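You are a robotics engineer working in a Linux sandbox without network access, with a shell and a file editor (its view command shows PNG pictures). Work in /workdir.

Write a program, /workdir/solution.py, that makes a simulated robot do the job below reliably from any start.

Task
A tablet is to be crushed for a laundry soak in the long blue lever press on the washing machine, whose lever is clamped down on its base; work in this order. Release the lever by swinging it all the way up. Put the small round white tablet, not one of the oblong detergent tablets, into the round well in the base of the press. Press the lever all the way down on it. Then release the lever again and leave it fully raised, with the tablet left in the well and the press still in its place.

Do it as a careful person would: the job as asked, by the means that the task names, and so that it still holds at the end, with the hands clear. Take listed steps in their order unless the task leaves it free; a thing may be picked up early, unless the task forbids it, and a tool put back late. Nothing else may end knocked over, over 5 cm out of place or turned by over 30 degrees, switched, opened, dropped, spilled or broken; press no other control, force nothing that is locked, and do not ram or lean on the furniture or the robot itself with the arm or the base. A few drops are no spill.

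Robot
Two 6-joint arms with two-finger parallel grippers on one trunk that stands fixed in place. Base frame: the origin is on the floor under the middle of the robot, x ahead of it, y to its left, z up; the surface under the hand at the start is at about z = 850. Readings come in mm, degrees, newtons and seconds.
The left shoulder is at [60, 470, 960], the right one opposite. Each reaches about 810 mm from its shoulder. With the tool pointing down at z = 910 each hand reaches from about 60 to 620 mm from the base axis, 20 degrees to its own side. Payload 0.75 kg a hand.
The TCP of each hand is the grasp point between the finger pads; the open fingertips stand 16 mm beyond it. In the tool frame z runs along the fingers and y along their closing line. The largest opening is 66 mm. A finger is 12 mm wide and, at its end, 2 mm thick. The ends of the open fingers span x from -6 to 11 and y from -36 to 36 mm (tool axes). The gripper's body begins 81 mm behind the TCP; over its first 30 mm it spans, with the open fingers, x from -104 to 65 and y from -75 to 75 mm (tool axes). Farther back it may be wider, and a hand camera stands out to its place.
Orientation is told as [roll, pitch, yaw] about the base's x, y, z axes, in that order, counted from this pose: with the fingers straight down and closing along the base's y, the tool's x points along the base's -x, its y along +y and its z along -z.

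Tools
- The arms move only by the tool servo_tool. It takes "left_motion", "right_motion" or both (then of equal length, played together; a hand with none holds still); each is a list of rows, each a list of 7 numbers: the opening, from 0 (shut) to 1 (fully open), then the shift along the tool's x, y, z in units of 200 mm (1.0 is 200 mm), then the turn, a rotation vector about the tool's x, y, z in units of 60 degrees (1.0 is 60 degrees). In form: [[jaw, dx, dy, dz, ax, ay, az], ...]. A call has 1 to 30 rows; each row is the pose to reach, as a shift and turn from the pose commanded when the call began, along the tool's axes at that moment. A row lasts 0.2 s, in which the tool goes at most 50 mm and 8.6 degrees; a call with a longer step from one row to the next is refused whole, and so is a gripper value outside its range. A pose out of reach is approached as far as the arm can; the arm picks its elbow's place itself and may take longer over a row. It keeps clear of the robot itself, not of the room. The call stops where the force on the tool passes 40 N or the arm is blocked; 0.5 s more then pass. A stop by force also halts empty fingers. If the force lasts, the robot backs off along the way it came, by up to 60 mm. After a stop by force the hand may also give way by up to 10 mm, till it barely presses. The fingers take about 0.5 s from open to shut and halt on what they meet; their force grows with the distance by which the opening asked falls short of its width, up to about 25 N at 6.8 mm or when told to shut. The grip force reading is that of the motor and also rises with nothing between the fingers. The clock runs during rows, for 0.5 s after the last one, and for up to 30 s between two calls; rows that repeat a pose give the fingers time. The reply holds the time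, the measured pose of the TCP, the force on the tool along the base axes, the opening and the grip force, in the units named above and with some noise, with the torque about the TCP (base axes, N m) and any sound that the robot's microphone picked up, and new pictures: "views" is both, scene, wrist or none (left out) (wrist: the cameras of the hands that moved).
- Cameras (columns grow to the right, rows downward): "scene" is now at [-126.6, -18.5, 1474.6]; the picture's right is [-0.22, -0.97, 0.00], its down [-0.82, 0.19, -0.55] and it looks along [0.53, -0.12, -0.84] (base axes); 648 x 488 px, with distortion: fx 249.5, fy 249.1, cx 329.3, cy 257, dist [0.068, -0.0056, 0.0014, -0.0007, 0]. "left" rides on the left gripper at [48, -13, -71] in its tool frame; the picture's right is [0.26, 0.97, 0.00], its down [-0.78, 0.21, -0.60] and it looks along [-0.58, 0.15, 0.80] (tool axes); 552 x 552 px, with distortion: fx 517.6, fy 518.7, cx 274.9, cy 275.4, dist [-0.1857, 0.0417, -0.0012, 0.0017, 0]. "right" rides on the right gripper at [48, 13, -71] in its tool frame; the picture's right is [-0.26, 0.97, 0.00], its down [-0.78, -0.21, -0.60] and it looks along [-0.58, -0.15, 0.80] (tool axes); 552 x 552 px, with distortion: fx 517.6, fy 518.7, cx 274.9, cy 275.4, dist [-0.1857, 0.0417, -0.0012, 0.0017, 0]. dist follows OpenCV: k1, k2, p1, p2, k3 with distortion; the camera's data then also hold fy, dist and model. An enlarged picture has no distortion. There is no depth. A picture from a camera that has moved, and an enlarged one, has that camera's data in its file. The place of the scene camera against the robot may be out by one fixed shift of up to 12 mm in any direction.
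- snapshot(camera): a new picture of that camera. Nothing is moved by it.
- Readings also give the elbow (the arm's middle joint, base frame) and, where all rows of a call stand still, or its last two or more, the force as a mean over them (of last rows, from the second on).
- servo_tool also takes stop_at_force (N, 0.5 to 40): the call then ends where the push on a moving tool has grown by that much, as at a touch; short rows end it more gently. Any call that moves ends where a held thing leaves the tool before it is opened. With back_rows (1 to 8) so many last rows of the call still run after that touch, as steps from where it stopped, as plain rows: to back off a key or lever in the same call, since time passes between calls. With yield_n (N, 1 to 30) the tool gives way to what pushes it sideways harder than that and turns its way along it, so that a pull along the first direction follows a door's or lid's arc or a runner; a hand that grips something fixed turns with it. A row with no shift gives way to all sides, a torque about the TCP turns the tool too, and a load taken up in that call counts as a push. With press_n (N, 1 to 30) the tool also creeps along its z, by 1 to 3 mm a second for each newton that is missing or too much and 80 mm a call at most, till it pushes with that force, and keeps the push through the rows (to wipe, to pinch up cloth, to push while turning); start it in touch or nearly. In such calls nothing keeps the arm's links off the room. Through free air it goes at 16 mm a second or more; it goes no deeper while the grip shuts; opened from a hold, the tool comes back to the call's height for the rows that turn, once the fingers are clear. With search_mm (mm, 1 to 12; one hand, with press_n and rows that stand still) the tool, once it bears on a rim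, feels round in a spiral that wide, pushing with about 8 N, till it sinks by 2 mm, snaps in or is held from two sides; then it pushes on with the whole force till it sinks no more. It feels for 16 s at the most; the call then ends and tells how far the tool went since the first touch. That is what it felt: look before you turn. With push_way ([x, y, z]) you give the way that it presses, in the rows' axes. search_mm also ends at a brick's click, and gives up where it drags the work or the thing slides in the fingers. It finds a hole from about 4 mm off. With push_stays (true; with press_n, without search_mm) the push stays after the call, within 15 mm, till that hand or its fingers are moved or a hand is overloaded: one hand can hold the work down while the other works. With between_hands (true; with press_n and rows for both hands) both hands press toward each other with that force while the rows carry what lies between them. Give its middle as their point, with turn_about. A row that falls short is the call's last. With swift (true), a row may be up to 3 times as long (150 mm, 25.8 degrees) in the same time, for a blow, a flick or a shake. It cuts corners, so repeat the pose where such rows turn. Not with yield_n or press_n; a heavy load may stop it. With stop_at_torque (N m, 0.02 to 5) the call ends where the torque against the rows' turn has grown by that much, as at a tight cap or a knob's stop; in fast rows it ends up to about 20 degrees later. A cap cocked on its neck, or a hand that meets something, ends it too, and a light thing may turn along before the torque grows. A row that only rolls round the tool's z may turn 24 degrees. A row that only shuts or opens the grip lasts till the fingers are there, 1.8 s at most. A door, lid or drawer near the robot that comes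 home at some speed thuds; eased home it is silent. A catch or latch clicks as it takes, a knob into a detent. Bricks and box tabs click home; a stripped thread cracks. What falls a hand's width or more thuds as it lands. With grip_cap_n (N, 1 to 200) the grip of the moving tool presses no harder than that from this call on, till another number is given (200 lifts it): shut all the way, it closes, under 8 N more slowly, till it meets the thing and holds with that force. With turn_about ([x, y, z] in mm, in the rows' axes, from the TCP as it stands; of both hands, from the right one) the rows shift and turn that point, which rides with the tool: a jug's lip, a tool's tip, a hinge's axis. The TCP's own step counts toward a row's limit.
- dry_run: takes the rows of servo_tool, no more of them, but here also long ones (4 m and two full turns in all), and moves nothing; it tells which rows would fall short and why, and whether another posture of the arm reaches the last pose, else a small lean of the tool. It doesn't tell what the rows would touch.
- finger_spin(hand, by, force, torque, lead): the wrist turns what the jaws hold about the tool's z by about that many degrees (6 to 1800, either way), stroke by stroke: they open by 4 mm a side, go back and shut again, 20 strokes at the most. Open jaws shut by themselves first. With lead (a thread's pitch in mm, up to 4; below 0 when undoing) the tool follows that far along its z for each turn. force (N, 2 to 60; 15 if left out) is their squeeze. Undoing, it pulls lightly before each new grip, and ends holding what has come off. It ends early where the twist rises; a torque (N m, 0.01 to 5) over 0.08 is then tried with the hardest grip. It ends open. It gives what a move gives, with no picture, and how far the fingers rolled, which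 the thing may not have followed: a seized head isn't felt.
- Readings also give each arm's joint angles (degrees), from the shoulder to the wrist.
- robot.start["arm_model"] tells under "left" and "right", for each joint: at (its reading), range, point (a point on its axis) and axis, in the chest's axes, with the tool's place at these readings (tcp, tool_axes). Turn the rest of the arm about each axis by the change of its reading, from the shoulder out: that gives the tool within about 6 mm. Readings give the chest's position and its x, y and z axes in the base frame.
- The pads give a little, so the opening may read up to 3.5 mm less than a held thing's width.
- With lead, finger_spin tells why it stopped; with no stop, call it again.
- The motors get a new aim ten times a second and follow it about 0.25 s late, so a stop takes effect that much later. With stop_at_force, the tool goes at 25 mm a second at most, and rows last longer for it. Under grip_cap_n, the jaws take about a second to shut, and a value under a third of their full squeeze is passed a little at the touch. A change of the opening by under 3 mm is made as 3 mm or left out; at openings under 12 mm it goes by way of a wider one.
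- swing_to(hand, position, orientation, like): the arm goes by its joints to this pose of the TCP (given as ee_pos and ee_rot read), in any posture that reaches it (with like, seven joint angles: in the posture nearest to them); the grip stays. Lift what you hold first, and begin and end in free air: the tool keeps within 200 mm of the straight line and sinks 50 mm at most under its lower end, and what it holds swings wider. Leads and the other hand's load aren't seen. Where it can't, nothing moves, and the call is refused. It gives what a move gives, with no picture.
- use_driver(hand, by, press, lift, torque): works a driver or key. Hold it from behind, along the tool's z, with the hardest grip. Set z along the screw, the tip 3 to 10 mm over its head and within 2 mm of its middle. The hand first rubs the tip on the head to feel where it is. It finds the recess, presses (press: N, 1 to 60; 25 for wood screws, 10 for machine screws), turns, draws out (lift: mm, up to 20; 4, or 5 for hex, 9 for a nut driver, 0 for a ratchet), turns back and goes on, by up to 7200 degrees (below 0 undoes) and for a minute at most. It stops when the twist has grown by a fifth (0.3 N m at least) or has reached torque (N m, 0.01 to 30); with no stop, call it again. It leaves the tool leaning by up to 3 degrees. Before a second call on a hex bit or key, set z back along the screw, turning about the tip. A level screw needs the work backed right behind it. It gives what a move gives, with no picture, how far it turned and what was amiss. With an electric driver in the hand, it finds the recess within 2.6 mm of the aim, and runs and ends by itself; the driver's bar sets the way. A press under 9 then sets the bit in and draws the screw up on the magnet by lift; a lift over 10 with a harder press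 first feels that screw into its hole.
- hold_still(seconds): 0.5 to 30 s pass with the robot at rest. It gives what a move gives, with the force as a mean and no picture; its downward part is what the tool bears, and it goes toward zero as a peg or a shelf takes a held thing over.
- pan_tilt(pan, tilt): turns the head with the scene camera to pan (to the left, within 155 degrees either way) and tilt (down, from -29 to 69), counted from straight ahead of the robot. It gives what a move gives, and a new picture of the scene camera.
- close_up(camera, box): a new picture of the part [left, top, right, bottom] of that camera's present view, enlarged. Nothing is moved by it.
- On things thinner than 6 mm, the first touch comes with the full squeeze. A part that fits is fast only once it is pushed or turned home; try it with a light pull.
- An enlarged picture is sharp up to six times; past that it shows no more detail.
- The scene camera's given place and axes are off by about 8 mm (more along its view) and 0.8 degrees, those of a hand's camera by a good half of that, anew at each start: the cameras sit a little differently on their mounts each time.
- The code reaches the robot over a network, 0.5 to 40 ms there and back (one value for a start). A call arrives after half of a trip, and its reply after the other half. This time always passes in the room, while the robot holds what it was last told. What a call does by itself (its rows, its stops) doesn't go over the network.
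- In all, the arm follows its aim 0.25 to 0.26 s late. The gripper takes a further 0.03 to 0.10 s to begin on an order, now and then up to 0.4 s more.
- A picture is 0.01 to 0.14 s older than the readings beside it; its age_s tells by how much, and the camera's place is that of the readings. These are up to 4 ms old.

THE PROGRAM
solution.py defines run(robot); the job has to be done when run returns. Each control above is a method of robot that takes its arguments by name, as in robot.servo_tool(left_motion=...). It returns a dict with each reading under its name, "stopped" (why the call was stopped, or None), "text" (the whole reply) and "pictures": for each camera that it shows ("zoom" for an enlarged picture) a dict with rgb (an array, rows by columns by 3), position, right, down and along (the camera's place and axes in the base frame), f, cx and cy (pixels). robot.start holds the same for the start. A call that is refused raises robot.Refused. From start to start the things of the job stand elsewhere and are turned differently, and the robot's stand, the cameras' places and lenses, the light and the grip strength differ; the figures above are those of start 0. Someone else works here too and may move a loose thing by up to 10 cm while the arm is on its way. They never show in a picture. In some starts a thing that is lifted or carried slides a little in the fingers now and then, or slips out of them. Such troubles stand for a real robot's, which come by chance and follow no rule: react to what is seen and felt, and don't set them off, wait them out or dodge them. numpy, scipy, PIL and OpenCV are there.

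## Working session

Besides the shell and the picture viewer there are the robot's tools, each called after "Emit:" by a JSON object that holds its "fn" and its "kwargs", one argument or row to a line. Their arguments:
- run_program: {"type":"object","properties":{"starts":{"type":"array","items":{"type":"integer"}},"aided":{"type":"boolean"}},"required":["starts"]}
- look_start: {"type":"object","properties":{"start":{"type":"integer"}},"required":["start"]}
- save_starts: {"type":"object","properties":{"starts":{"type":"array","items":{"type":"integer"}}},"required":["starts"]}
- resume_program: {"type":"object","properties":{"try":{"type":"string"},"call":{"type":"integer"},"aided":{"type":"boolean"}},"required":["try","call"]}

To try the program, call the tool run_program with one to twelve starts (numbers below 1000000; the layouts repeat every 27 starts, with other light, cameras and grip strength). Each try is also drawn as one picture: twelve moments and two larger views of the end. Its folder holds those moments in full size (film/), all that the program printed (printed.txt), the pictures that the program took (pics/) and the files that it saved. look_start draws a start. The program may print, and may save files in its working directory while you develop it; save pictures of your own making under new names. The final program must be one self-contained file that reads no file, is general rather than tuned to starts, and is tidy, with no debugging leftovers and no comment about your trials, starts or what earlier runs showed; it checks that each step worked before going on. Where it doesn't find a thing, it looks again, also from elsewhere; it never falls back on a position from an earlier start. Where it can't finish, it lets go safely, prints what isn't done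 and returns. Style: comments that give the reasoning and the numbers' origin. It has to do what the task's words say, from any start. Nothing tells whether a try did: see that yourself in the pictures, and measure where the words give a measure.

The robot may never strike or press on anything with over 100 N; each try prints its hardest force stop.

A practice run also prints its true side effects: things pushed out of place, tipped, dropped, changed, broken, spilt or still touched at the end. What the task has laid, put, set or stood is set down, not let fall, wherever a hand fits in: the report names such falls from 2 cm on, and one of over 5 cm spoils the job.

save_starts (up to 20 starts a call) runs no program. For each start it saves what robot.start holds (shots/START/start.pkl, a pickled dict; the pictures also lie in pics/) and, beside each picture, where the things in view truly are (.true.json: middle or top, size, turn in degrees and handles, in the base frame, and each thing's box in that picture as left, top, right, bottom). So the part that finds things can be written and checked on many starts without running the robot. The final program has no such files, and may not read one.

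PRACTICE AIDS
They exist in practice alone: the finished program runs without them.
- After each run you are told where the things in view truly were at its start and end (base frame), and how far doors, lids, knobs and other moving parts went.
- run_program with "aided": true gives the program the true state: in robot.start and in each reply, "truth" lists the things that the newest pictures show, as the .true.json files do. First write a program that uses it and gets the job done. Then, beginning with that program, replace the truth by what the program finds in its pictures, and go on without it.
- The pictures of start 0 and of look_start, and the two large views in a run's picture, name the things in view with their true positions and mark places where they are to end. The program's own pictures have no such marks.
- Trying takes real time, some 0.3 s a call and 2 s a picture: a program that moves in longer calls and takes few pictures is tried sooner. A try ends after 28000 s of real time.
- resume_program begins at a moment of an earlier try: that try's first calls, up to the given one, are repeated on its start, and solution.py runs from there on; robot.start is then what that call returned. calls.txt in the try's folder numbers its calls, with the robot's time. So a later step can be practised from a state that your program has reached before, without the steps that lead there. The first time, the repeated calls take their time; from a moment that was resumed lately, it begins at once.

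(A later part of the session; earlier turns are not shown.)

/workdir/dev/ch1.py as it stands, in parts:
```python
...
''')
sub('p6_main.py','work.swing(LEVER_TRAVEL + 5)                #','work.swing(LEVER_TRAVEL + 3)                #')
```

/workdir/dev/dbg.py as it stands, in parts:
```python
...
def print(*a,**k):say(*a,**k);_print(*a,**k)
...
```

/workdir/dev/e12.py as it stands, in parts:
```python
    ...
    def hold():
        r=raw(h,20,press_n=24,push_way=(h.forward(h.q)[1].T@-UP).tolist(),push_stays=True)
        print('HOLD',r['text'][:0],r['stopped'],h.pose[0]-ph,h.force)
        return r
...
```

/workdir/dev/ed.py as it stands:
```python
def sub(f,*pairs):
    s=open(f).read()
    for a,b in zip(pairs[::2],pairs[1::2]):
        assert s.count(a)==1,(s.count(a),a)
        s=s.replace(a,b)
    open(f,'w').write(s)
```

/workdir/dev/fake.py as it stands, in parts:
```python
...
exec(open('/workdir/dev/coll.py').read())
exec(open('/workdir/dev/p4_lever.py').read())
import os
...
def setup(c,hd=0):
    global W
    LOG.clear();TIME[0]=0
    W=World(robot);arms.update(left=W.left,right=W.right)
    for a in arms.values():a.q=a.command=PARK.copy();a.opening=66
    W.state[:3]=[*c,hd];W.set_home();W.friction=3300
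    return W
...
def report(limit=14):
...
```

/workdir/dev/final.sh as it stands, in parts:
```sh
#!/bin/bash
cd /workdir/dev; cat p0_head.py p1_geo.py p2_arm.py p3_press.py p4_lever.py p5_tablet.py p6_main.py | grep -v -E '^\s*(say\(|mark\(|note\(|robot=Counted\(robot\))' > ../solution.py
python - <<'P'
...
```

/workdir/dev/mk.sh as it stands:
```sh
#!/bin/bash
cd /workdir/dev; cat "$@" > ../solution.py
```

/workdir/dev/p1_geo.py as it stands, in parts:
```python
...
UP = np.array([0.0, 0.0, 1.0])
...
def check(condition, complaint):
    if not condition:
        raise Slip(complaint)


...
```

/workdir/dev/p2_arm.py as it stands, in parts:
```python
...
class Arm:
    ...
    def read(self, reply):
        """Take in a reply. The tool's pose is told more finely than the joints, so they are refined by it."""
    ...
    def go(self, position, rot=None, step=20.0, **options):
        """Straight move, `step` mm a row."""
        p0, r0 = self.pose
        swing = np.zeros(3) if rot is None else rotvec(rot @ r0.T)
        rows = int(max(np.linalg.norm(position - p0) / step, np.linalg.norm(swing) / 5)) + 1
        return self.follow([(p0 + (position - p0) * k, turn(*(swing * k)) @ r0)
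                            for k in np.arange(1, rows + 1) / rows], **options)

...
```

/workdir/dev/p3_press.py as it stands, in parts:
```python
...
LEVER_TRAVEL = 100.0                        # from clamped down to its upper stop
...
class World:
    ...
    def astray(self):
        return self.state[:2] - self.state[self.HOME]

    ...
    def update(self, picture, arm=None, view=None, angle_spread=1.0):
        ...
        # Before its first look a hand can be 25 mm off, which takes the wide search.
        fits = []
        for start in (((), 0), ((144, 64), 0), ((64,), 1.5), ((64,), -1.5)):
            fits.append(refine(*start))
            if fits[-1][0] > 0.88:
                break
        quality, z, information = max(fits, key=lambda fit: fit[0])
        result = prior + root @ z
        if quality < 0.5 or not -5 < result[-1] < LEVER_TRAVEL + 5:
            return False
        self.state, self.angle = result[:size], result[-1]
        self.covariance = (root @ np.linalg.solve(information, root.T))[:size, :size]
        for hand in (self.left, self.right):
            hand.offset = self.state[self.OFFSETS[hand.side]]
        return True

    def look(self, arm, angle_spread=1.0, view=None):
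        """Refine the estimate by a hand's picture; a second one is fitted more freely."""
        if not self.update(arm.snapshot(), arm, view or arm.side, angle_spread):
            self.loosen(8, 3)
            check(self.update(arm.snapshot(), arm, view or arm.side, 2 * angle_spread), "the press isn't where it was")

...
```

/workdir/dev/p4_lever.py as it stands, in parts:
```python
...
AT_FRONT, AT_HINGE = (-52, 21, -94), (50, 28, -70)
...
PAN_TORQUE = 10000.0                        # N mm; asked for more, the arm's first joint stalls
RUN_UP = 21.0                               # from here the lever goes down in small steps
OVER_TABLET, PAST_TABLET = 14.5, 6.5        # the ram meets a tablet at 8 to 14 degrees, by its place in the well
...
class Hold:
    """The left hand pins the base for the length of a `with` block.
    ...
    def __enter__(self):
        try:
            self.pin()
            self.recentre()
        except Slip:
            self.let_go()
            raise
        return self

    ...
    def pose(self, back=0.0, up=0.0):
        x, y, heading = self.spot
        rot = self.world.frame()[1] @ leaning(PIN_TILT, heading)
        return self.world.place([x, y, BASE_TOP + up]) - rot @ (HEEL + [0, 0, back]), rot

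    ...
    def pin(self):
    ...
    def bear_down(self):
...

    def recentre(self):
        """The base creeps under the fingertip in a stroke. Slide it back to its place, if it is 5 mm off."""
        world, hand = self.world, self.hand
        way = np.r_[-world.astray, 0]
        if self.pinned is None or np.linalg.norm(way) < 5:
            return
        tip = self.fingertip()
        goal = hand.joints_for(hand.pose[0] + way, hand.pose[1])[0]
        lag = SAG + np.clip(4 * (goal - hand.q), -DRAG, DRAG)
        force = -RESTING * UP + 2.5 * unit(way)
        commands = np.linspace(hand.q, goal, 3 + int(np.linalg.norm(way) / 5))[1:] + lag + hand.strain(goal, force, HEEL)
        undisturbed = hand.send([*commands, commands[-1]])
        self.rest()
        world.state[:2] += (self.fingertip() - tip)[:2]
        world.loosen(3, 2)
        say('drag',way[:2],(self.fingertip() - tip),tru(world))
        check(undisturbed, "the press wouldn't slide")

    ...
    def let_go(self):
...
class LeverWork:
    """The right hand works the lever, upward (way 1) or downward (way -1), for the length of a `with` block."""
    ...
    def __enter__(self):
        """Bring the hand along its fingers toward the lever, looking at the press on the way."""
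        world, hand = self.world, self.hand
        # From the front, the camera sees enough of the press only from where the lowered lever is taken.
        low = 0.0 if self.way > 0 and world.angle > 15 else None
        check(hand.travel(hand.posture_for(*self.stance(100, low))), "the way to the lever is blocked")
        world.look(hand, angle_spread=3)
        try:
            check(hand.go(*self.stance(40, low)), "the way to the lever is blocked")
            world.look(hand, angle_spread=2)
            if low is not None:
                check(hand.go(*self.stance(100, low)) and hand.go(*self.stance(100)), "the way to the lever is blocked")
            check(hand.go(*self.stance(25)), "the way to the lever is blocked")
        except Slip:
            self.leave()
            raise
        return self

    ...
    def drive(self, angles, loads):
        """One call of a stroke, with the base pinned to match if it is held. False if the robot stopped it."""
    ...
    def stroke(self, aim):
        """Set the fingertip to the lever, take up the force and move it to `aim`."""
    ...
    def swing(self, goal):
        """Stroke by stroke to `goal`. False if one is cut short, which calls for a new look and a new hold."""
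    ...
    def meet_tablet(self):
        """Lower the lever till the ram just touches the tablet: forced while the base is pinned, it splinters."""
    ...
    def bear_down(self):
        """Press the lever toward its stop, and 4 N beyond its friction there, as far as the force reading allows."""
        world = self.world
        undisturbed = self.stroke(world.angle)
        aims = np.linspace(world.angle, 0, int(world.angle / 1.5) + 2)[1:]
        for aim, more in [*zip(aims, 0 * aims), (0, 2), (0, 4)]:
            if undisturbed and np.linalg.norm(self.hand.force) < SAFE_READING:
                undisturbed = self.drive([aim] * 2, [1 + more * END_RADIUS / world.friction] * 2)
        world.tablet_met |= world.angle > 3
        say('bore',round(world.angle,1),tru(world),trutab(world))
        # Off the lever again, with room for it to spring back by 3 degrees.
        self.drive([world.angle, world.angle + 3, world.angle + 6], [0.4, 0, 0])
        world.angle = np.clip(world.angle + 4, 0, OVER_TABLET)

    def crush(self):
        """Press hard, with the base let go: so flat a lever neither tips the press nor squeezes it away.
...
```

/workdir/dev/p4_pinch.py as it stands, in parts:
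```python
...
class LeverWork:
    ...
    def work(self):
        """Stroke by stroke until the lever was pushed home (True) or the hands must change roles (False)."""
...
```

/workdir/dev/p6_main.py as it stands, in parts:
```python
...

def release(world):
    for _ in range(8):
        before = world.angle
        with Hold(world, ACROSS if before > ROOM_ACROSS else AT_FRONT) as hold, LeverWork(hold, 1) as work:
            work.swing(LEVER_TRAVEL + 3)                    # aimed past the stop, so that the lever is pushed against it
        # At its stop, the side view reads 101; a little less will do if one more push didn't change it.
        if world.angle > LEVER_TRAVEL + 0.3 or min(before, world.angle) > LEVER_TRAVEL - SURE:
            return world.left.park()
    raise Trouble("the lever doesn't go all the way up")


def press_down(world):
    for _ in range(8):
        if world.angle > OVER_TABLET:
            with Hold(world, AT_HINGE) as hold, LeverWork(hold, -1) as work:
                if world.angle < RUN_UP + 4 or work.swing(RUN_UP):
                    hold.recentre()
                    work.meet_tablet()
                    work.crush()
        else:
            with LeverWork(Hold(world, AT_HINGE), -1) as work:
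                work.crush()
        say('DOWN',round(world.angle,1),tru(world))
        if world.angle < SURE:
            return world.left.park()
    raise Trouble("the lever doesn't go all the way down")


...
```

```bash
cd /workdir/runs; grep -E "^ +[0-9]+s (BAD )?q0" 1[3-5]*_start*/log.txt | grep -v "159_start51" | head -20; cd ../dev; sed -n 1,60p t_rel.py; cat ed.py
```

```text
138_start53/log.txt:  25s BAD q0.18 z1 a31.5 [566.8  52.    5.8]
138_start53/log.txt:  26s BAD q0.18 z0 a31.4 [566.8  52.    5.8]
138_start53/log.txt:  28s BAD q0.18 z0 a31.6 [566.8  51.9   5.8]
138_start53/log.txt:  29s BAD q0.18 z0 a31.7 [566.8  51.9   5.8]
138_start53/log.txt:  31s BAD q0.18 z1 a31.2 [566.9  51.9   5.8]
138_start53/log.txt:  32s BAD q0.18 z0 a31.3 [566.9  51.9   5.8]
147_start48/log.txt:  17s BAD q0.43 z6 a-9.4 [508.7  43.7 -18.4]
147_start48/log.txt:  22s BAD q0.41 z6 a-10.0 [508.7  43.7 -18.5]
147_start48/log.txt:  23s q0.61 z4 a-18.7 [504.9  44.7 -18.3]
147_start48/log.txt:  27s BAD q0.41 z6 a-9.8 [508.7  43.8 -18.5]
147_start48/log.txt:  28s q0.64 z4 a-18.7 [505.4  44.1 -18.5]
147_start48/log.txt:  32s BAD q0.41 z6 a-9.9 [508.7  43.8 -18.5]
147_start48/log.txt:  33s q0.61 z4 a-18.8 [505.4  44.2 -18.5]
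147_start48/log.txt:  37s BAD q0.41 z6 a-9.8 [508.7  43.8 -18.5]
147_start48/log.txt:  38s q0.61 z4 a-18.7 [506.   43.9 -18.5]
147_start52/log.txt:  25s BAD q0.42 z9 a-10.5 [566.1  19.5 -11.7]
147_start52/log.txt:  26s q0.59 z5 a-18.0 [561.5  19.4 -11.6]
147_start52/log.txt:  30s BAD q0.42 z8 a-10.4 [566.2  19.5 -11.7]
147_start52/log.txt:  31s q0.61 z4 a-18.0 [561.9  19.2 -11.7]
147_start52/log.txt:  35s BAD q0.42 z8 a-10.5 [566.4  19.5 -11.7]
exec(open('/workdir/dev/fake.py').read())
import sys
from multiprocessing import Pool
_st=LeverWork.stroke;_eo=LeverWork.ease_off
def st(s,a):TAG[0]=f'stroke{s.world.angle:.0f}';return _st(s,a)
def eo(s):_eo(s);TAG[0]=f'after{s.world.angle:.0f}'
LeverWork.stroke=st;LeverWork.ease_off=eo
def one(c):
    W=setup(c[:2],c[2]);W.angle=c[3];TAG[0]='enter';e=''
    try:
        with Hold(W,AT_FRONT) as h, LeverWork(h,1) as w:w.swing(103)
    except Slip as s:e=f'SLIP {s} at {W.angle:.0f}'
    r=report(16)
    return f'{c} {e} minE{min(l[2]["right"][0][2] for l in LOG if "stroke" in l[0]):.0f} '+' '.join(f'{k[0]}:{k[1]}{v[0]}{v[1]}' for k,v in r.items() if (k[1]!="l-top" or v[0]<10) and not(k[1]=="l-lever" and v[1].startswith("fing")))
with Pool(4) as p:
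    for s in p.map(one,[(383,0,0,0),(370,0,-8,0),(400,-50,0,0),(475,-50,0,0),(490,-50,10,0),(490,3,0,0),(462,50,0,0),(490,56,-8,0),(505,60,10,0),(401,50,10,0),(430,0,0,20),(430,0,0,30),(430,0,0,36.5),(430,0,0,49.5),(430,0,0,97)]):print(s[:330])
def sub(f,*pairs):
    s=open(f).read()
    for a,b in zip(pairs[::2],pairs[1::2]):
        assert s.count(a)==1,(s.count(a),a)
        s=s.replace(a,b)
    open(f,'w').write(s)
```

```bash
cd /workdir/runs; for s in 48 39; do echo == $s; grep -A45 "^touch" 159_start$s/log.txt | cut -c1-120; done
```

```text
== 48
touch -0.74 3939 L-10.6 P402,49/1 T[433.0, 50.0, 869.0]/1
>11.7 felt 11.48 f3939 F23,14 L-10.5 P402,49/1 
>10.0 felt 10.37 f3939 F25,11 L-9.3 P402,49/1 
>8.6 felt 9.51 f3939 F25,10 L-8.3 P402,49/1 
>7.2 felt 8.64 f3939 F27,9 L-7.4 P402,50/1 
>5.7 felt 8.22 f3939 F27,9 L-6.9 P402,50/1 
>4.3 felt 7.62 f3939 F29,9 L-6.2 P402,50/1 
>2.9 felt 7.20 f3939 F33,8 L-5.8 P402,51/0 
>1.4 felt 7.02 f3939 F32,8 L-5.6 P402,51/0 
>0.0 felt 7.07 f3939 F35,8 L-5.5 P402,51/0 
bore 7.1 L-5.5 P402,51/0 T[422.0, 54.0, 867.0]/5
the lever is out of reach; looking again
  15s BAD q0.12 z1 a42.3 [402.5  52.    0.6]
side view 8.4 [0.3 1.2] 0.4 L-8.3 P402,51/0
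>8.0 felt 8.95 f3939 F21,2 L-7.7 P401,52/0 
>7.5 felt 8.68 f3939 F21,2 L-7.5 P401,52/0 
>6.0 felt 7.27 f3939 F26,2 L-6.0 P401,52/0 
>4.5 felt 5.83 f3939 F23,2 L-4.4 P401,52/0 
>3.0 felt 4.23 f3939 F24,2 L-2.7 P401,52/0 
>1.5 felt 2.84 f3939 F22,2 L-1.1 P401,52/0 
>0.0 felt 1.90 f3939 F27,2 L0.0 P401,52/0 
>0.0 felt 1.93 f3939 F28,1 L0.0 P401,52/0 
>0.0 felt 1.88 f3939 F30,3 L0.0 P401,52/0 
bore 1.9 L0.0 P401,52/0 T[-24700.0, 40850.0, -99997.0]/2
  off L0.0 P401,51/0 T[-24700.0, 40850.0, -99997.0]/2
>5.9 felt 1.46 f3939 F17,1 L0.0 P401,51/0 
>0.0 felt 1.69 f3939 F28,2 L0.0 P401,53/-1 
>0.0 felt 1.72 f3939 F30,2 L0.0 P402,53/-1 
>0.0 felt 1.72 f3939 F32,2 L0.0 P402,53/-1 
bore 1.7 L0.0 P402,53/-1 T[-24700.0, 40850.0, -99997.0]/2
side view -0.0 [-0.2  3.5] -0.3 L0.0 P401,53/-1
DOWN -0.0 L0.0 P401,53/-1
[321] pin [-51.5  21.9  12.4]
>6.4 felt 6.39 f3939 F29,27 L-6.8 P402,52/0/T1 
>12.7 felt 13.32 f3934 F30,27 L-12.9 P402,52/0 
>19.0 felt 19.49 f3794 F26,32 L-19.0 P402,52/0 
>25.3 felt 25.51 f3688 F29,33 L-25.1 P402,52/0 
>31.7 felt 31.11 f3652 F24,32 L-30.8 P402,52/0 
   slid 1.2 tip [-52.9  22.2  12.1] P[402.1  54.6  -0.2] lim 37.0
>38.0 felt 37.38 f3779 F24,32 L-37.6 P402,52/0 
   slid -0.4 tip [-52.5  22.2  12. ] P[401.5  54.6  -0.2] lim 37.0
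>43.3 felt 43.49 f3919 F23,34 L-44.0 P402,52/0 
   slid 0.1 tip [-52.6  22.2  12. ] P[401.7  54.5  -0.2] lim 36.6
>49.1 felt 49.20 f3865 F27,36 L-49.7 P402,52/0 
   slid 0.3 tip [-52.9  22.2  12.1] P[401.6  54.5  -0.2] lim 37.0
>55.0 felt 54.25 f3848 F27,32 L-55.0 P402,52/0 
== 39
touch -0.37 1539 L-9.9 P475,1/-1 T[505.0, 0.0, 869.0]/4
>10.8 felt 10.69 f1539 F9,15 L-9.7 P474,1/0 
>9.4 felt 9.68 f1539 F8,14 L-8.7 P474,1/0 
>8.0 felt 9.49 f1539 F12,13 L-8.5 P474,1/0 
>6.7 felt 8.91 f1539 F14,12 L-7.9 P474,1/0 
>5.3 felt 8.49 f1539 F13,12 L-7.4 P474,1/0 
>4.0 felt 8.04 f1539 F16,11 L-6.9 P474,1/0 
>2.7 felt 7.78 f1539 F18,11 L-6.7 P475,2/0 
>1.3 felt 7.52 f1539 F18,11 L-6.3 P475,2/-1 
>0.0 felt 6.79 f1539 F21,10 L-5.6 P475,3/-1 
>0.0 felt 6.73 f1539 F21,10 L-5.5 P475,3/-1 
>0.0 felt 6.71 f1539 F24,10 L-5.5 P475,3/-1 
bore 6.7 L-5.5 P475,3/-1 T[496.0, 4.0, 867.0]/5
  off L-8.2 P474,2/0 T[-24700.0, 40800.0, -99997.0]/2
>10.7 felt 8.94 f1539 F6,9 L-7.9 P474,2/0 
>7.4 felt 6.18 f1539 F9,9 L-5.1 P474,2/0 
>6.0 felt 4.86 f1539 F8,9 L-3.6 P474,2/0 
>4.5 felt 3.71 f1539 F9,7 L-2.4 P474,3/-1 
>3.0 felt 2.14 f1539 F7,7 L-0.8 P474,3/-1 
>1.5 felt 1.43 f1539 F9,8 L0.0 P474,3/-1 
>0.0 felt 1.49 f1539 F14,8 L0.0 P474,3/-1 
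>0.0 felt 1.47 f1539 F17,7 L0.0 P474,3/-1 
>0.0 felt 1.47 f1539 F16,7 L0.0 P474,3/-1 
bore 1.5 L0.0 P474,3/-1 T[-24700.0, 40800.0, -99997.0]/2
side view 0.1 [-0.9  3.7] -0.9 L0.0 P474,3/-1
DOWN 0.1 L0.0 P474,3/-1
[304] pin [-51.6  20.   11.3]
>6.3 felt 5.36 f1539 F12,22 L-5.7 P475,1/0 
>12.6 felt 13.09 f1748 F16,23 L-12.6 P475,1/0 
>19.0 felt 19.05 f1645 F19,23 L-18.6 P475,1/0 
>25.3 felt 25.37 f1628 F9,24 L-25.0 P475,1/0 
>31.7 felt 31.22 f1616 F11,23 L-31.2 P475,1/0 
   slid 1.7 tip [-53.4  20.2  11.1] P[471.1   6.5  -0.4] lim 30.0
>38.0 felt 37.64 f1716 F12,22 L-38.0 P475,1/0 
   slid -0.3 tip [-53.1  20.2  11. ] P[470.9   6.5  -0.4] lim 30.0
>43.4 felt 43.88 f1796 F13,23 L-44.6 P475,1/0 
   slid -0.0 tip [-53.1  20.2  11. ] P[470.9   6.5  -0.4] lim 30.0
>49.2 felt 48.67 f1694 F12,21 L-49.5 P475,1/0 
   slid 0.0 tip [-53.1  20.2  10.9] P[471.1   6.1  -0.4] lim 30.0
>55.0 felt 55.19 f1816 F12,25 L-56.2 P475,1/0 
pin [-48.  -18.3  10.9]
   slid 0.8 tip [-48.8 -18.2  10.5] P[472.3   6.7  -0.4] lim 30.0
>60.9 felt 59.63 f1774 F12,22 L-61.1 P476,0/0 
   slid 0.1 tip [-48.9 -18.2  10.5] P[472.2   6.4  -0.4] lim 30.0
>66.6 felt 66.45 f2058 F12,28 L-68.1 P476,0/0 
   slid 0.1 tip [-49.  -18.2  10.5] P[472.3   6.4  -0.4] lim 30.0
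```

```bash
cd /workdir/dev; cp p4_lever.py p4_v8.py; cp p6_main.py p6_v6.py; cp p3_press.py p3_v3.py; python - <<'P'
from ed import sub
sub('p4_lever.py',
'''RUN_UP = 21.0 ''','''# The base may stand out over the machine's front edge by up to 27 mm. Before the lever is pressed with the base
# let go, the press is set back so far that the line of the push meets the top; the next hold brings it home.
SET_BACK = np.array([28.0, 0.0])
RUN_UP = 21.0 ''',
'''    def recentre(self):
        """The base creeps under the fingertip in a stroke. Slide it back to its place, if it is 5 mm off."""
        world, hand = self.world, self.hand
        way = np.r_[-world.astray, 0]
''','''    def slide(self, beyond=0.0):
        """Slide the base to its place, or so far beyond, unless it is within 5 mm: in a stroke it creeps away."""
        world, hand = self.world, self.hand
        way = np.r_[beyond - world.astray, 0]
''',
'''            self.pin()
            self.recentre()''','''            self.pin()
            self.slide()''',
'''                self.recentre()
                self.world.left_astray''','''                self.slide()
                self.world.left_astray''',
'''        # From the front, the camera sees enough of the press only from where the lowered lever is taken.
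        low = 0.0 if self.way > 0 and world.angle > 15 else None
''','''        # From the front, the camera sees enough of the press only from where the lowered lever is taken,
        # and from there it tells the angle of a raised one worse than the side view did.
        low = 0.0 if self.way > 0 and world.angle > 15 else None
        angle_spread = 2.5 if low is None else 0.3
''',
"world.look(hand, angle_spread=3)","world.look(hand, angle_spread)",
"world.look(hand, angle_spread=2)","world.look(hand, angle_spread)",
'''        self.drive([world.angle, world.angle + 3, world.angle + 6], [0.4, 0, 0])
''','''        self.drive([world.angle], [0.4])
        check(self.hand.go(self.hand.pose[0] + 20 * UP, step=10), "the way from the lever is blocked")
''')
sub('p6_main.py',
'''def release(world):
    for _ in range(8):''','''def release(world):
    for _ in range(12):                     # a stiff hinge makes the base slide, and then it takes several holds''',
'''        if world.angle > OVER_TABLET:
            with Hold(world, AT_HINGE) as hold, LeverWork(hold, -1) as work:
                if world.angle < RUN_UP + 4 or work.swing(RUN_UP):
                    hold.recentre()
                    work.meet_tablet()
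                    work.crush()
        else:
''','''        if world.angle > OVER_TABLET or world.astray[0] < SET_BACK[0] - 10:
            with Hold(world, AT_HINGE) as hold, LeverWork(hold, -1) as work:
                if world.angle < RUN_UP + 4 or work.swing(RUN_UP):
                    hold.slide(SET_BACK)
                    if world.angle > OVER_TABLET:
                        work.meet_tablet()
                    work.crush()
        else:                               # ready for the hard push, for which the base isn't held
''')
sub('p3_press.py',
'''        if quality < 0.5 or not -5 < result[-1] < LEVER_TRAVEL + 5:''','''        # Nothing hides the press in the side view: there a poorer fit means that it doesn't stand upright.
        if quality < (0.65 if view == "side view" else 0.5) or not -5 < result[-1] < LEVER_TRAVEL + 7:''')
P
grep -n recentre p*_*.py | grep -v _v | head; cat fake.py | head -70
```

```text
p4_pinch.py:113:    def recentre(self):
p4_pinch.py:244:            self.recentre()
# kinematic stand-in: records hand poses of the whole plan, reports reach and clearance
exec(open('/workdir/dev/coll.py').read())
exec(open('/workdir/dev/p4_lever.py').read())
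import os
if os.path.exists('/workdir/dev/p5_tablet.py'):exec(open('/workdir/dev/p5_tablet.py').read())
tru=lambda w:''
say=note=keep=mark=heard=trutab=lambda *a:''
LOG=[];TAG=['']
_strain=Arm.strain
Arm.strain=lambda s,q,*a,**k:np.zeros(6)
DRAG=DRAG*0;SAG=SAG*0
def play(moves,**o):
    A=list(moves);T=0
    for step in np.stack([moves[a] for a in A],axis=1):
        n=1
        for a,c in zip(A,step):
            (p0,r0),(p1,r1)=a.forward(a.q),a.forward(c);n=max(n,int(max(np.linalg.norm(p1-p0)/48,np.linalg.norm(rotvec(r1@r0.T))/8.3))+1)
        T+=.2*n
        for a,c in zip(A,step):a.q=a.command=c;a.width=a.opening
        LOG.append((TAG[0],W.angle,{s:(a.q.copy(),a.opening) for s,a in arms.items()},[a.side for a in A]))
    TIME[0]+=T+.5
    return True
TIME=[0]
Hold.watch=lambda s:None
def _swing(s,q):s.q=s.command=q;TIME[0]+=1
Arm.swing=_swing
def _look(s,arm,angle_spread=1,view=None):TIME[0]+=1.5
World.look=_look
def setup(c,hd=0):
    global W
    LOG.clear();TIME[0]=0
    W=World(robot);arms.update(left=W.left,right=W.right)
    for a in arms.values():a.q=a.command=PARK.copy();a.opening=66
    W.state[:3]=[*c,hd];W.set_home();W.friction=3300
    return W
HC={}
def hpts(sign,w):
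    k=(sign,round(w))
    if k not in HC:
        P=hand(sign,w,5.);HC[k]=(np.vstack(list(P.values())),np.concatenate([[n]*len(v) for n,v in P.items()]))
    return HC[k]
a_=np.radians(np.arange(0,360,15))
cyl=lambda x,y,r,z0,z1:surf([(x+r*np.cos(t),y+r*np.sin(t),z) for t in a_ for z in(z0,z1)],4)
OB={k:cKDTree(v) for k,v in dict(soap=surf(box((-37,17),(-161,-79),(0,26))),tablet=cyl(-10,-120,9,26,32),cup=cyl(160,140,30,0,60),bottle=cyl(260,20,45,0,221),sponge=surf(box((55,145),(-315,-245),(0,32))),
    base=surf(box((-100,100),(-37.5,37.5),(0,11))),cheek=np.vstack([surf(box((60,95),(19*s,26*s),(11,45)),2) for s in(1,-1)]+[cyl(30,0,27,11,19)])).items()}
LEV=cKDTree(np.vstack([surf(box((-190,10),(-15,15),(-4,6))),cyl(-50,0,18,-21,-4)]))
def report(limit=14):
    O,Rp=W.frame();res={}
    for tag,ang,st,mov in LOG:
        P={}
        for s,(q,w) in st.items():
            p,R=arms[s].forward(q);pts,names=hpts(arms[s].sign,w);P[s]=((p+pts@R.T-O)@Rp,names,p+pts@R.T)
        def put(k,d,names):
            i=d.argmin();key=(tag,k)
            if d[i]<res.get(key,(99,))[0]:res[key]=(round(d[i]),str(names[i]))
        for s in mov:
            X,names,G=P[s];body=~np.char.startswith(names,'tip')
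            for k,T in OB.items():put(s[0]+'-'+k,T.query(X[body],distance_upper_bound=40)[0],names[body])
            put(s[0]+'-top',X[body,2],names[body])
            put(s[0]+'-rtable',np.hypot(np.maximum(G[:,0]-150,0),np.maximum(G[:,2]-893,0)),names)
            if 'stroke' not in tag:
                b2=body&~np.char.startswith(names,'fing') if 'in' in tag else body
                put(s[0]+'-lever',LEV.query((X[b2]-HINGE)@turn(y=ang),distance_upper_bound=40)[0],names[b2])
            q=st[s][0];m=np.minimum(q-arms[s].limits[0],arms[s].limits[1]-q);put(s[0]+'-limit',m+8,[f'j{i+1}' for i in range(6)])
        put('hands',cKDTree(P['left'][0]).query(P['right'][0],distance_upper_bound=40)[0],P['right'][1])
    return {k:v for k,v in res.items() if v[0]<limit and k[1]!='l-base'}
```

```bash
cd /workdir/dev; cat > t_dn.py <<'P'
exec(open('/workdir/dev/fake.py').read())
from multiprocessing import Pool
def one(c):
    W=setup(c[:2],c[2]);W.angle=100;TAG[0]='enter';e=''
    try:
        with Hold(W,AT_HINGE) as h, LeverWork(h,-1) as w:
            TAG[0]='stroke';w.swing(RUN_UP);TAG[0]='slide';h.slide(SET_BACK);e=f'astray{W.astray.round(1)}'
            TAG[0]='stroke2';w.meet_tablet();h.let_go();W.angle=11;w.bear_down();W.angle=10;w.bear_down()
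        with Hold(W,AT_FRONT) as h:
            e+=f' home{W.astray.round(1)}'
    except Slip as s:e+=f'SLIP {s} at {W.angle:.0f} {TAG[0]}'
    r=report(12)
    return f'{c} {e} '+' '.join(f'{k[0]}:{k[1]}{v[0]}{v[1]}' for k,v in r.items() if (k[1]!="l-top" or v[0]<8) and not(k[1]=="l-lever" and v[1].startswith("fing")))
with Pool(4) as p:
    for s in p.map(one,[(383,0,0),(400,-50,0),(401,50,0),(475,-50,0),(490,-50,10),(490,3,0),(462,50,0),(490,56,-8),(505,60,10)]):print(s[:330])
P
python t_dn.py 2>&1 | tail -20; ./mk.sh p1_geo.py p2_arm.py p3_press.py p4_lever.py p5_tablet.py p6_main.py dbg.py
```

```text
(383, 0, 0) astray[28.  0.] home[ 0. -0.] enter:l-cheek7fing-1 stroke:l-cheek7fing-1 slide:l-cheek1fing1 stroke2:l-cheek1fing1
(400, -50, 0) astray[28.  0.] home[-0.  0.] enter:l-cheek7fing-1 stroke:l-cheek7fing-1 slide:l-cheek1fing1 stroke2:l-cheek1fing1
(401, 50, 0) astray[28.  0.] home[0. 0.] enter:l-cheek7fing-1 stroke:l-cheek7fing-1 slide:l-cheek1fing1 stroke2:l-cheek1fing1
(475, -50, 0) astray[28.  0.] home[-0.  0.] enter:l-cheek7fing-1 stroke:l-cheek7fing-1 slide:l-cheek1fing1 stroke2:l-cheek1fing1
(490, -50, 10) astray[28.  0.] home[-0.  0.] enter:l-cheek7fing-1 stroke:l-cheek7fing-1 slide:l-cheek0fing1 stroke2:l-cheek0fing1
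(490, 3, 0) astray[28.  0.] home[-0.  0.] enter:l-cheek7fing-1 stroke:l-cheek7fing-1 slide:l-cheek1fing1 stroke2:l-cheek1fing1
(462, 50, 0) astray[28.  0.] home[-0.  0.] enter:l-cheek7fing-1 stroke:l-cheek7fing-1 slide:l-cheek1fing1 stroke2:l-cheek1fing1
(490, 56, -8) astray[28.  0.] home[-0.  0.] enter:l-cheek7fing-1 stroke:l-cheek7fing-1 slide:l-cup11rail slide:l-cheek3fing1 stroke2:l-cup11rail stroke2:l-cheek5fing1
(505, 60, 10) SLIP the right hand can't reach [ 591.   49. 1059.] at 100 enter enter:l-cheek7fing-1 enter:r-limit10j2
```

Emit:
{"fn": "run_program", "kwargs": {
  "starts": [51,53,38,31,40,35],
  "aided": true
}}

```text
start 51: the program ran to its end; ended at 458 s after 433 calls; force stops 2, the hardest at 40 N; side effects: none; picture: runs/160_start51/film.png
truly, at the start (base frame, mm): crusher lever middle [380.0, 0.0, 885.0], turned to 0.0 degrees (shut -100.0, open 0.0); tablet middle [373.0, -120.0, 879.0], turned 90.0 degrees; pill crusher top [413.0, 0.0, 863.0], turned -90.0 degrees; gall soap bar middle [373.0, -120.0, 863.0], turned 90.0 degrees; button middle [393.0, 100.0, 852.0], turned 90.0 degrees; pill crusher middle [383.0, 0.0, 872.0], turned -90.0 degrees; washing machine program dial middle [299.0, -65.0, 776.0], turned to -0.0 degrees (shut 0.0, open 315.0); dosing cup middle [543.0, 140.0, 880.0], turned 90.0 degrees; bottle cap middle [643.0, 20.0, 1063.0], turned -90.0 degrees; washing machine soap drawer middle [390.0, 116.0, 770.0], slid to 0.0 (shut 0.0, open 200.0); sponge middle [500.0, -280.0, 866.0]; washing machine power button middle [307.0, -220.0, 760.0], slid to -0.0 (shut 0.0, open 2.0); laundry liquid bottle middle [643.0, 20.0, 959.0], turned -90.0 degrees; tumble dryer start button middle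 [287.0, 305.0, 760.0], slid to -0.0 (shut 0.0, open 2.0)
truly, at the end (base frame, mm): crusher lever middle [475.0, 3.0, 968.0], turned to -100.0 degrees (shut -100.0, open 0.0); tablet middle [-24700.0, 40800.0, -99997.0], turned 93.0 degrees; pill crusher top [411.0, 2.0, 863.0], turned -89.0 degrees; sponge middle [500.0, -280.0, 866.0]; cleaning cloth middle [468.0, 402.0, 853.0], its own corners [[579.0, 288.0, 854.0], [584.0, 505.0, 853.0], [364.0, 512.0, 854.0], [359.0, 294.0, 853.0]], 100% lying open; spray bottle trigger middle [750.0, -263.0, 1075.0], turned to -0.0 degrees (shut 0.0, open 20.0); dosing cup middle [543.0, 140.0, 880.0], turned 90.0 degrees; gall soap bar middle [376.0, -118.0, 863.0], turned 90.0 degrees; button middle [393.0, 100.0, 852.0], turned 90.0 degrees; bottle cap middle [643.0, 20.0, 1063.0], turned -90.0 degrees; detergent tablet middle [642.0, -230.0, 861.0], turned 102.0 degrees; spray bottle middle [743.0, -300.0, 985.0], turned -100.0 degrees; detergent tablet middle [642.0, -170.0, 861.0], turned 108.0 degrees; tablet tub middle [663.0, -200.0, 872.0], turned 90.0 degrees; detergent tablet middle [684.0, -230.0, 861.0], turned 90.0 degrees; washing machine start button middle [307.0, -325.0, 760.0], slid to -0.0 (shut 0.0, open 2.0)
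truly, parts that move: crusher lever turns from -100 (shut) to 0 (open) degrees: 0 at the start, -100 to 0 on the way, -100 at the end; washing machine program dial turns from 0 (shut) to 315 (open) degrees: -0 at the start, -0 to -0 on the way, -0 at the end; washing machine soap drawer slides from 0 (shut) to 200 (open) mm: 0 at the start, 0 to 0 on the way, 0 at the end; washing machine power button slides from 0 (shut) to 2 (open) mm: -0 at the start, -0 to -0 on the way, -0 at the end; tumble dryer start button slides from 0 (shut) to 2 (open) mm: -0 at the start, -0 to -0 on the way, -0 at the end; tumble dryer power button slides from 0 (shut) to 2 (open) mm: -0 at the start, -0 to -0 on the way, -0 at the end; washing machine start button slides from 0 (shut) to 2 (open) mm: -0 at the start, -0 to -0 on the way, -0 at the end; spray bottle trigger turns from 0 (shut) to 20 (open) degrees: -0 at the start, -0 to -0 on the way, -0 at the end
Done: the tablet lies crushed in the well, and the lever is fully raised.

start 53: the program ran to its end; ended at 542 s after 496 calls; force stops 4, the hardest at 41 N; side effects: none; picture: runs/160_start53/film.png
truly, at the start (base frame, mm): crusher lever middle [437.0, 53.0, 885.0], turned to 0.0 degrees (shut -100.0, open 0.0); tablet middle [430.0, -67.0, 879.0], turned 90.0 degrees; pill crusher top [470.0, 53.0, 863.0], turned -90.0 degrees; button middle [450.0, 153.0, 852.0], turned 90.0 degrees; pill crusher middle [440.0, 53.0, 872.0], turned -90.0 degrees; sponge middle [500.0, -280.0, 866.0]; cleaning cloth middle [468.0, 402.0, 853.0], its own corners [[579.0, 288.0, 854.0], [584.0, 505.0, 853.0], [364.0, 512.0, 854.0], [359.0, 294.0, 853.0]], 100% lying open; washing machine soap drawer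 middle [390.0, 116.0, 770.0], slid to 0.0 (shut 0.0, open 200.0); tumble dryer start button middle [287.0, 305.0, 760.0], slid to -0.0 (shut 0.0, open 2.0); dosing cup middle [600.0, 193.0, 880.0], turned 90.0 degrees; gall soap bar middle [430.0, -67.0, 863.0], turned 90.0 degrees; washing machine start button middle [307.0, -325.0, 760.0], slid to -0.0 (shut 0.0, open 2.0); bottle cap middle [700.0, 73.0, 1063.0], turned -90.0 degrees; tumble dryer power button middle [287.0, 410.0, 760.0], slid to -0.0 (shut 0.0, open 2.0)
truly, at the end (base frame, mm): crusher lever middle [533.0, 60.0, 968.0], turned to -100.0 degrees (shut -100.0, open 0.0); tablet middle [-24700.0, 40800.0, -99997.0], turned 93.0 degrees; pill crusher top [470.0, 53.0, 863.0], turned -84.0 degrees; sponge middle [500.0, -280.0, 866.0]; cleaning cloth middle [468.0, 402.0, 853.0], its own corners [[579.0, 288.0, 854.0], [584.0, 505.0, 853.0], [364.0, 512.0, 854.0], [359.0, 294.0, 853.0]], 100% lying open; button middle [450.0, 153.0, 852.0], turned 90.0 degrees; dosing cup middle [600.0, 193.0, 880.0], turned 90.0 degrees; bottle cap middle [700.0, 73.0, 1063.0], turned -90.0 degrees; gall soap bar middle [433.0, -68.0, 863.0], turned 90.0 degrees; pill crusher middle [440.0, 50.0, 872.0], turned -84.0 degrees; spray bottle trigger middle [807.0, -211.0, 1075.0], turned to -0.0 degrees (shut 0.0, open 20.0); laundry liquid bottle middle [700.0, 73.0, 959.0], turned -90.0 degrees; detergent tablet middle [699.0, -177.0, 861.0], turned 102.0 degrees; washing machine soap drawer middle [390.0, 116.0, 770.0], slid to 0.0 (shut 0.0, open 200.0); spray bottle middle [800.0, -248.0, 985.0], turned -100.0 degrees
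truly, parts that move: crusher lever turns from -100 (shut) to 0 (open) degrees: 0 at the start, -100 to 0 on the way, -100 at the end; washing machine soap drawer slides from 0 (shut) to 200 (open) mm: 0 at the start, 0 to 0 on the way, 0 at the end; tumble dryer start button slides from 0 (shut) to 2 (open) mm: -0 at the start, -0 to -0 on the way, -0 at the end; washing machine start button slides from 0 (shut) to 2 (open) mm: -0 at the start, -0 to -0 on the way, -0 at the end; tumble dryer power button slides from 0 (shut) to 2 (open) mm: -0 at the start, -0 to -0 on the way, -0 at the end; spray bottle trigger turns from 0 (shut) to 20 (open) degrees: -0 at the start, -0 to -0 on the way, -0 at the end; washing machine power button slides from 0 (shut) to 2 (open) mm: -0 at the start, -0 to -0 on the way, -0 at the end; washing machine program dial turns from 0 (shut) to 315 (open) degrees: -0 at the start, -0 to -0 on the way, -0 at the end
Done: the tablet lies crushed in the well, and the lever is fully raised.

start 38: the program ran to its end; ended at 401 s after 398 calls; force stops 0; side effects: none; picture: runs/160_start38/film.png
truly, at the start (base frame, mm): crusher lever middle [382.0, 0.0, 885.0], turned to 0.0 degrees (shut -100.0, open 0.0); tablet middle [375.0, -120.0, 879.0], turned 90.0 degrees; pill crusher top [415.0, 0.0, 863.0], turned -90.0 degrees; gall soap bar middle [375.0, -120.0, 863.0], turned 90.0 degrees; button middle [395.0, 100.0, 852.0], turned 90.0 degrees; pill crusher middle [385.0, 0.0, 872.0], turned -90.0 degrees; washing machine program dial middle [299.0, -65.0, 776.0], turned to -0.0 degrees (shut 0.0, open 315.0); bottle cap middle [645.0, 20.0, 1063.0], turned -90.0 degrees; dosing cup middle [545.0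, 140.0, 880.0], turned 90.0 degrees; washing machine soap drawer middle [390.0, 116.0, 770.0], slid to 0.0 (shut 0.0, open 200.0); sponge middle [500.0, -280.0, 866.0]; washing machine power button middle [307.0, -220.0, 760.0], slid to -0.0 (shut 0.0, open 2.0); laundry liquid bottle middle [645.0, 20.0, 959.0], turned -90.0 degrees; tumble dryer start button middle [287.0, 305.0, 760.0], slid to -0.0 (shut 0.0, open 2.0); washing machine start button middle [307.0, -325.0, 760.0], slid to -0.0 (shut 0.0, open 2.0)
truly, at the end (base frame, mm): crusher lever middle [478.0, 1.0, 968.0], turned to -100.0 degrees (shut -100.0, open 0.0); tablet middle [-24700.0, 40800.0, -99997.0], turned 86.0 degrees; pill crusher top [414.0, 1.0, 863.0], turned -90.0 degrees; sponge middle [500.0, -280.0, 866.0]; cleaning cloth middle [468.0, 402.0, 853.0], its own corners [[579.0, 288.0, 854.0], [584.0, 505.0, 853.0], [364.0, 512.0, 854.0], [359.0, 294.0, 853.0]], 100% lying open; spray bottle trigger middle [751.0, -263.0, 1075.0], turned to -0.0 degrees (shut 0.0, open 20.0); dosing cup middle [545.0, 140.0, 880.0], turned 90.0 degrees; gall soap bar middle [376.0, -117.0, 863.0], turned 90.0 degrees; button middle [395.0, 100.0, 852.0], turned 90.0 degrees; bottle cap middle [645.0, 20.0, 1063.0], turned -90.0 degrees; detergent tablet middle [644.0, -230.0, 861.0], turned 102.0 degrees; spray bottle middle [744.0, -300.0, 985.0], turned -100.0 degrees; detergent tablet middle [644.0, -170.0, 861.0], turned 108.0 degrees; tablet tub middle [665.0, -200.0, 872.0], turned 90.0 degrees; detergent tablet middle [686.0, -230.0, 861.0], turned 90.0 degrees; washing machine start button middle [307.0, -325.0, 760.0], slid to -0.0 (shut 0.0, open 2.0)
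truly, parts that move: crusher lever turns from -100 (shut) to 0 (open) degrees: 0 at the start, -100 to 0 on the way, -100 at the end; washing machine program dial turns from 0 (shut) to 315 (open) degrees: -0 at the start, -0 to -0 on the way, -0 at the end; washing machine soap drawer slides from 0 (shut) to 200 (open) mm: 0 at the start, 0 to 0 on the way, 0 at the end; washing machine power button slides from 0 (shut) to 2 (open) mm: -0 at the start, -0 to -0 on the way, -0 at the end; tumble dryer start button slides from 0 (shut) to 2 (open) mm: -0 at the start, -0 to -0 on the way, -0 at the end; washing machine start button slides from 0 (shut) to 2 (open) mm: -0 at the start, -0 to -0 on the way, -0 at the end; tumble dryer power button slides from 0 (shut) to 2 (open) mm: -0 at the start, -0 to -0 on the way, -0 at the end; spray bottle trigger turns from 0 (shut) to 20 (open) degrees: -0 at the start, -0 to -0 on the way, -0 at the end
Done: the tablet lies crushed in the well, and the lever is fully raised.

start 31: the program ran to its end; ended at 670 s after 633 calls; force stops 1, the hardest at 54 N; side effects: tablet broken; pill crusher was pushed out of place; picture: runs/160_start31/film.png
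truly, at the start (base frame, mm): crusher lever middle [388.0, 0.0, 885.0], turned to 0.0 degrees (shut -100.0, open 0.0); tablet middle [381.0, -120.0, 879.0], turned 90.0 degrees; pill crusher top [421.0, 0.0, 863.0], turned -90.0 degrees; gall soap bar middle [381.0, -120.0, 863.0], turned 90.0 degrees; button middle [401.0, 100.0, 852.0], turned 90.0 degrees; pill crusher middle [391.0, 0.0, 872.0], turned -90.0 degrees; washing machine program dial middle [299.0, -65.0, 776.0], turned to -0.0 degrees (shut 0.0, open 315.0); dosing cup middle [551.0, 140.0, 880.0], turned 90.0 degrees; bottle cap middle [651.0, 20.0, 1063.0], turned -90.0 degrees; washing machine soap drawer middle [390.0, 116.0, 770.0], slid to 0.0 (shut 0.0, open 200.0); sponge middle [500.0, -280.0, 866.0]; washing machine power button middle [307.0, -220.0, 760.0], slid to -0.0 (shut 0.0, open 2.0); tumble dryer start button middle [287.0, 305.0, 760.0], slid to -0.0 (shut 0.0, open 2.0); laundry liquid bottle middle [651.0, 20.0, 959.0], turned -90.0 degrees
truly, at the end (base frame, mm): crusher lever middle [427.0, 13.0, 898.0], turned to -8.8 degrees (shut -100.0, open 0.0); tablet middle [-10723.0, 58796.0, -59997.0], turned 93.0 degrees; pill crusher top [448.0, -12.0, 863.0], turned -140.0 degrees; sponge middle [500.0, -280.0, 866.0]; cleaning cloth middle [468.0, 402.0, 853.0], its own corners [[579.0, 288.0, 854.0], [584.0, 505.0, 853.0], [364.0, 512.0, 854.0], [359.0, 294.0, 853.0]], 100% lying open; spray bottle trigger middle [758.0, -263.0, 1075.0], turned to -0.0 degrees (shut 0.0, open 20.0); gall soap bar middle [383.0, -116.0, 863.0], turned 90.0 degrees; dosing cup middle [563.0, 141.0, 880.0], turned 87.0 degrees; button middle [410.0, 112.0, 852.0], turned 83.0 degrees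; bottle cap middle [651.0, 20.0, 1063.0], turned -90.0 degrees; detergent tablet middle [650.0, -230.0, 861.0], turned 102.0 degrees; spray bottle middle [752.0, -299.0, 985.0], turned -100.0 degrees; detergent tablet middle [650.0, -170.0, 861.0], turned 108.0 degrees; tablet tub middle [671.0, -200.0, 872.0], turned 90.0 degrees; detergent tablet middle [692.0, -230.0, 861.0], turned 90.0 degrees; washing machine start button middle [307.0, -325.0, 760.0], slid to -0.0 (shut 0.0, open 2.0)
truly, parts that move: crusher lever turns from -100 (shut) to 0 (open) degrees: 0 at the start, -100 to 0 on the way, -8.8 at the end; washing machine program dial turns from 0 (shut) to 315 (open) degrees: -0 at the start, -0 to -0 on the way, -0 at the end; washing machine soap drawer slides from 0 (shut) to 200 (open) mm: 0 at the start, 0 to 0 on the way, 0 at the end; washing machine power button slides from 0 (shut) to 2 (open) mm: -0 at the start, -0 to -0 on the way, -0 at the end; tumble dryer start button slides from 0 (shut) to 2 (open) mm: -0 at the start, -0 to -0 on the way, -0 at the end; tumble dryer power button slides from 0 (shut) to 2 (open) mm: -0 at the start, -0 to -0 on the way, -0 at the end; spray bottle trigger turns from 0 (shut) to 20 (open) degrees: -0 at the start, -0 to -0 on the way, -0 at the end; washing machine start button slides from 0 (shut) to 2 (open) mm: -0 at the start, -0 to -0 on the way, -0 at the end
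Stopped, as the lever doesn't go all the way down. Not done: press the lever all the way down on it; release the lever again.

start 40: the program ran to its end; ended at 412 s after 410 calls; force stops 0; side effects: none; picture: runs/160_start40/film.png
truly, at the start (base frame, mm): crusher lever middle [448.0, 0.0, 885.0], turned to 0.0 degrees (shut -100.0, open 0.0); tablet middle [441.0, -120.0, 879.0], turned 90.0 degrees; pill crusher top [481.0, 0.0, 863.0], turned -90.0 degrees; gall soap bar middle [441.0, -120.0, 863.0], turned 90.0 degrees; button middle [461.0, 100.0, 852.0], turned 90.0 degrees; pill crusher middle [451.0, 0.0, 872.0], turned -90.0 degrees; washing machine program dial middle [349.0, -65.0, 776.0], turned to -0.0 degrees (shut 0.0, open 315.0); washing machine power button middle [357.0, -220.0, 760.0], slid to -0.0 (shut 0.0, open 2.0); washing machine soap drawer middle [440.0, 116.0, 770.0], slid to 0.0 (shut 0.0, open 200.0); sponge middle [550.0, -280.0, 866.0]; dosing cup middle [611.0, 140.0, 880.0], turned 90.0 degrees; tumble dryer start button middle [337.0, 305.0, 760.0], slid to -0.0 (shut 0.0, open 2.0)
truly, at the end (base frame, mm): crusher lever middle [542.0, 11.0, 968.0], turned to -100.0 degrees (shut -100.0, open 0.0); tablet middle [-24650.0, 40800.0, -99997.0], turned 91.0 degrees; pill crusher top [479.0, 5.0, 863.0], turned -85.0 degrees; sponge middle [550.0, -280.0, 866.0]; cleaning cloth middle [518.0, 402.0, 853.0], its own corners [[629.0, 288.0, 854.0], [634.0, 505.0, 853.0], [414.0, 512.0, 854.0], [409.0, 294.0, 853.0]], 100% lying open; gall soap bar middle [439.0, -116.0, 863.0], turned 90.0 degrees; button middle [461.0, 100.0, 852.0], turned 90.0 degrees; dosing cup middle [611.0, 140.0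, 880.0], turned 90.0 degrees; spray bottle trigger middle [817.0, -263.0, 1075.0], turned to -0.0 degrees (shut 0.0, open 20.0); washing machine start button middle [357.0, -325.0, 760.0], slid to -0.0 (shut 0.0, open 2.0); washing machine power button middle [357.0, -220.0, 760.0], slid to -0.0 (shut 0.0, open 2.0); bottle cap middle [711.0, 20.0, 1063.0], turned -90.0 degrees; detergent tablet middle [710.0, -230.0, 861.0], turned 102.0 degrees; pill crusher middle [449.0, 2.0, 872.0], turned -85.0 degrees; detergent tablet middle [710.0, -170.0, 861.0], turned 108.0 degrees; washing machine soap drawer middle [440.0, 116.0, 770.0], slid to 0.0 (shut 0.0, open 200.0)
truly, parts that move: crusher lever turns from -100 (shut) to 0 (open) degrees: 0 at the start, -100 to 0 on the way, -100 at the end; washing machine program dial turns from 0 (shut) to 315 (open) degrees: -0 at the start, -0 to -0 on the way, -0 at the end; washing machine power button slides from 0 (shut) to 2 (open) mm: -0 at the start, -0 to -0 on the way, -0 at the end; washing machine soap drawer slides from 0 (shut) to 200 (open) mm: 0 at the start, 0 to 0 on the way, 0 at the end; tumble dryer start button slides from 0 (shut) to 2 (open) mm: -0 at the start, -0 to -0 on the way, -0 at the end; tumble dryer power button slides from 0 (shut) to 2 (open) mm: -0 at the start, -0 to -0 on the way, -0 at the end; washing machine start button slides from 0 (shut) to 2 (open) mm: -0 at the start, -0 to -0 on the way, -0 at the end; spray bottle trigger turns from 0 (shut) to 20 (open) degrees: -0 at the start, -0 to -0 on the way, -0 at the end
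Done: the tablet lies crushed in the well, and the lever is fully raised.

start 35: the program ran to its end; ended at 526 s after 480 calls; force stops 4, the hardest at 40 N; side effects: none; picture: runs/160_start35/film.png
truly, at the start (base frame, mm): crusher lever middle [487.0, 3.0, 885.0], turned to 0.0 degrees (shut -100.0, open 0.0); tablet middle [480.0, -117.0, 879.0], turned 90.0 degrees; pill crusher top [520.0, 3.0, 863.0], turned -90.0 degrees; gall soap bar middle [480.0, -117.0, 863.0], turned 90.0 degrees; button middle [500.0, 103.0, 852.0], turned 90.0 degrees; pill crusher middle [490.0, 3.0, 872.0], turned -90.0 degrees; washing machine program dial middle [349.0, -115.0, 776.0], turned to -0.0 degrees (shut 0.0, open 315.0); tumble dryer start button middle [337.0, 255.0, 760.0], slid to -0.0 (shut 0.0, open 2.0); washing machine soap drawer middle [440.0, 66.0, 770.0], slid to 0.0 (shut 0.0, open 200.0); washing machine power button middle [357.0, -270.0, 760.0], slid to -0.0 (shut 0.0, open 2.0)
truly, at the end (base frame, mm): crusher lever middle [583.0, 4.0, 968.0], turned to -100.0 degrees (shut -100.0, open 0.0); pill crusher top [519.0, 4.0, 863.0], turned -89.0 degrees; sponge middle [550.0, -330.0, 866.0]; cleaning cloth middle [518.0, 352.0, 853.0], its own corners [[629.0, 238.0, 854.0], [634.0, 455.0, 853.0], [414.0, 462.0, 854.0], [409.0, 244.0, 853.0]], 100% lying open; gall soap bar middle [480.0, -116.0, 863.0], turned 90.0 degrees; button middle [500.0, 103.0, 852.0], turned 90.0 degrees; dosing cup middle [650.0, 143.0, 880.0], turned 90.0 degrees; washing machine start button middle [357.0, -375.0, 760.0], slid to -0.0 (shut 0.0, open 2.0); tumble dryer start button middle [337.0, 255.0, 760.0], slid to -0.0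 (shut 0.0, open 2.0); tumble dryer power button middle [337.0, 360.0, 760.0], slid to -0.0 (shut 0.0, open 2.0); pill crusher middle [489.0, 4.0, 872.0], turned -89.0 degrees; washing machine program dial middle [349.0, -115.0, 776.0], turned to -0.0 degrees (shut 0.0, open 315.0); bottle cap middle [750.0, 23.0, 1063.0], turned -90.0 degrees
truly, parts that move: crusher lever turns from -100 (shut) to 0 (open) degrees: 0 at the start, -100 to 0 on the way, -100 at the end; washing machine program dial turns from 0 (shut) to 315 (open) degrees: -0 at the start, -0 to -0 on the way, -0 at the end; tumble dryer start button slides from 0 (shut) to 2 (open) mm: -0 at the start, -0 to -0 on the way, -0 at the end; washing machine soap drawer slides from 0 (shut) to 200 (open) mm: 0 at the start, 0 to 0 on the way, 0 at the end; washing machine power button slides from 0 (shut) to 2 (open) mm: -0 at the start, -0 to -0 on the way, -0 at the end; tumble dryer power button slides from 0 (shut) to 2 (open) mm: -0 at the start, -0 to -0 on the way, -0 at the end; tumble dryer program dial turns from 0 (shut) to 315 (open) degrees: -0 at the start, -0 to -0 on the way, -0 at the end; washing machine start button slides from 0 (shut) to 2 (open) mm: -0 at the start, -0 to -0 on the way, -0 at the end
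the stroke was stopped; looking again
Done: the tablet lies crushed in the well, and the lever is fully raised.
```

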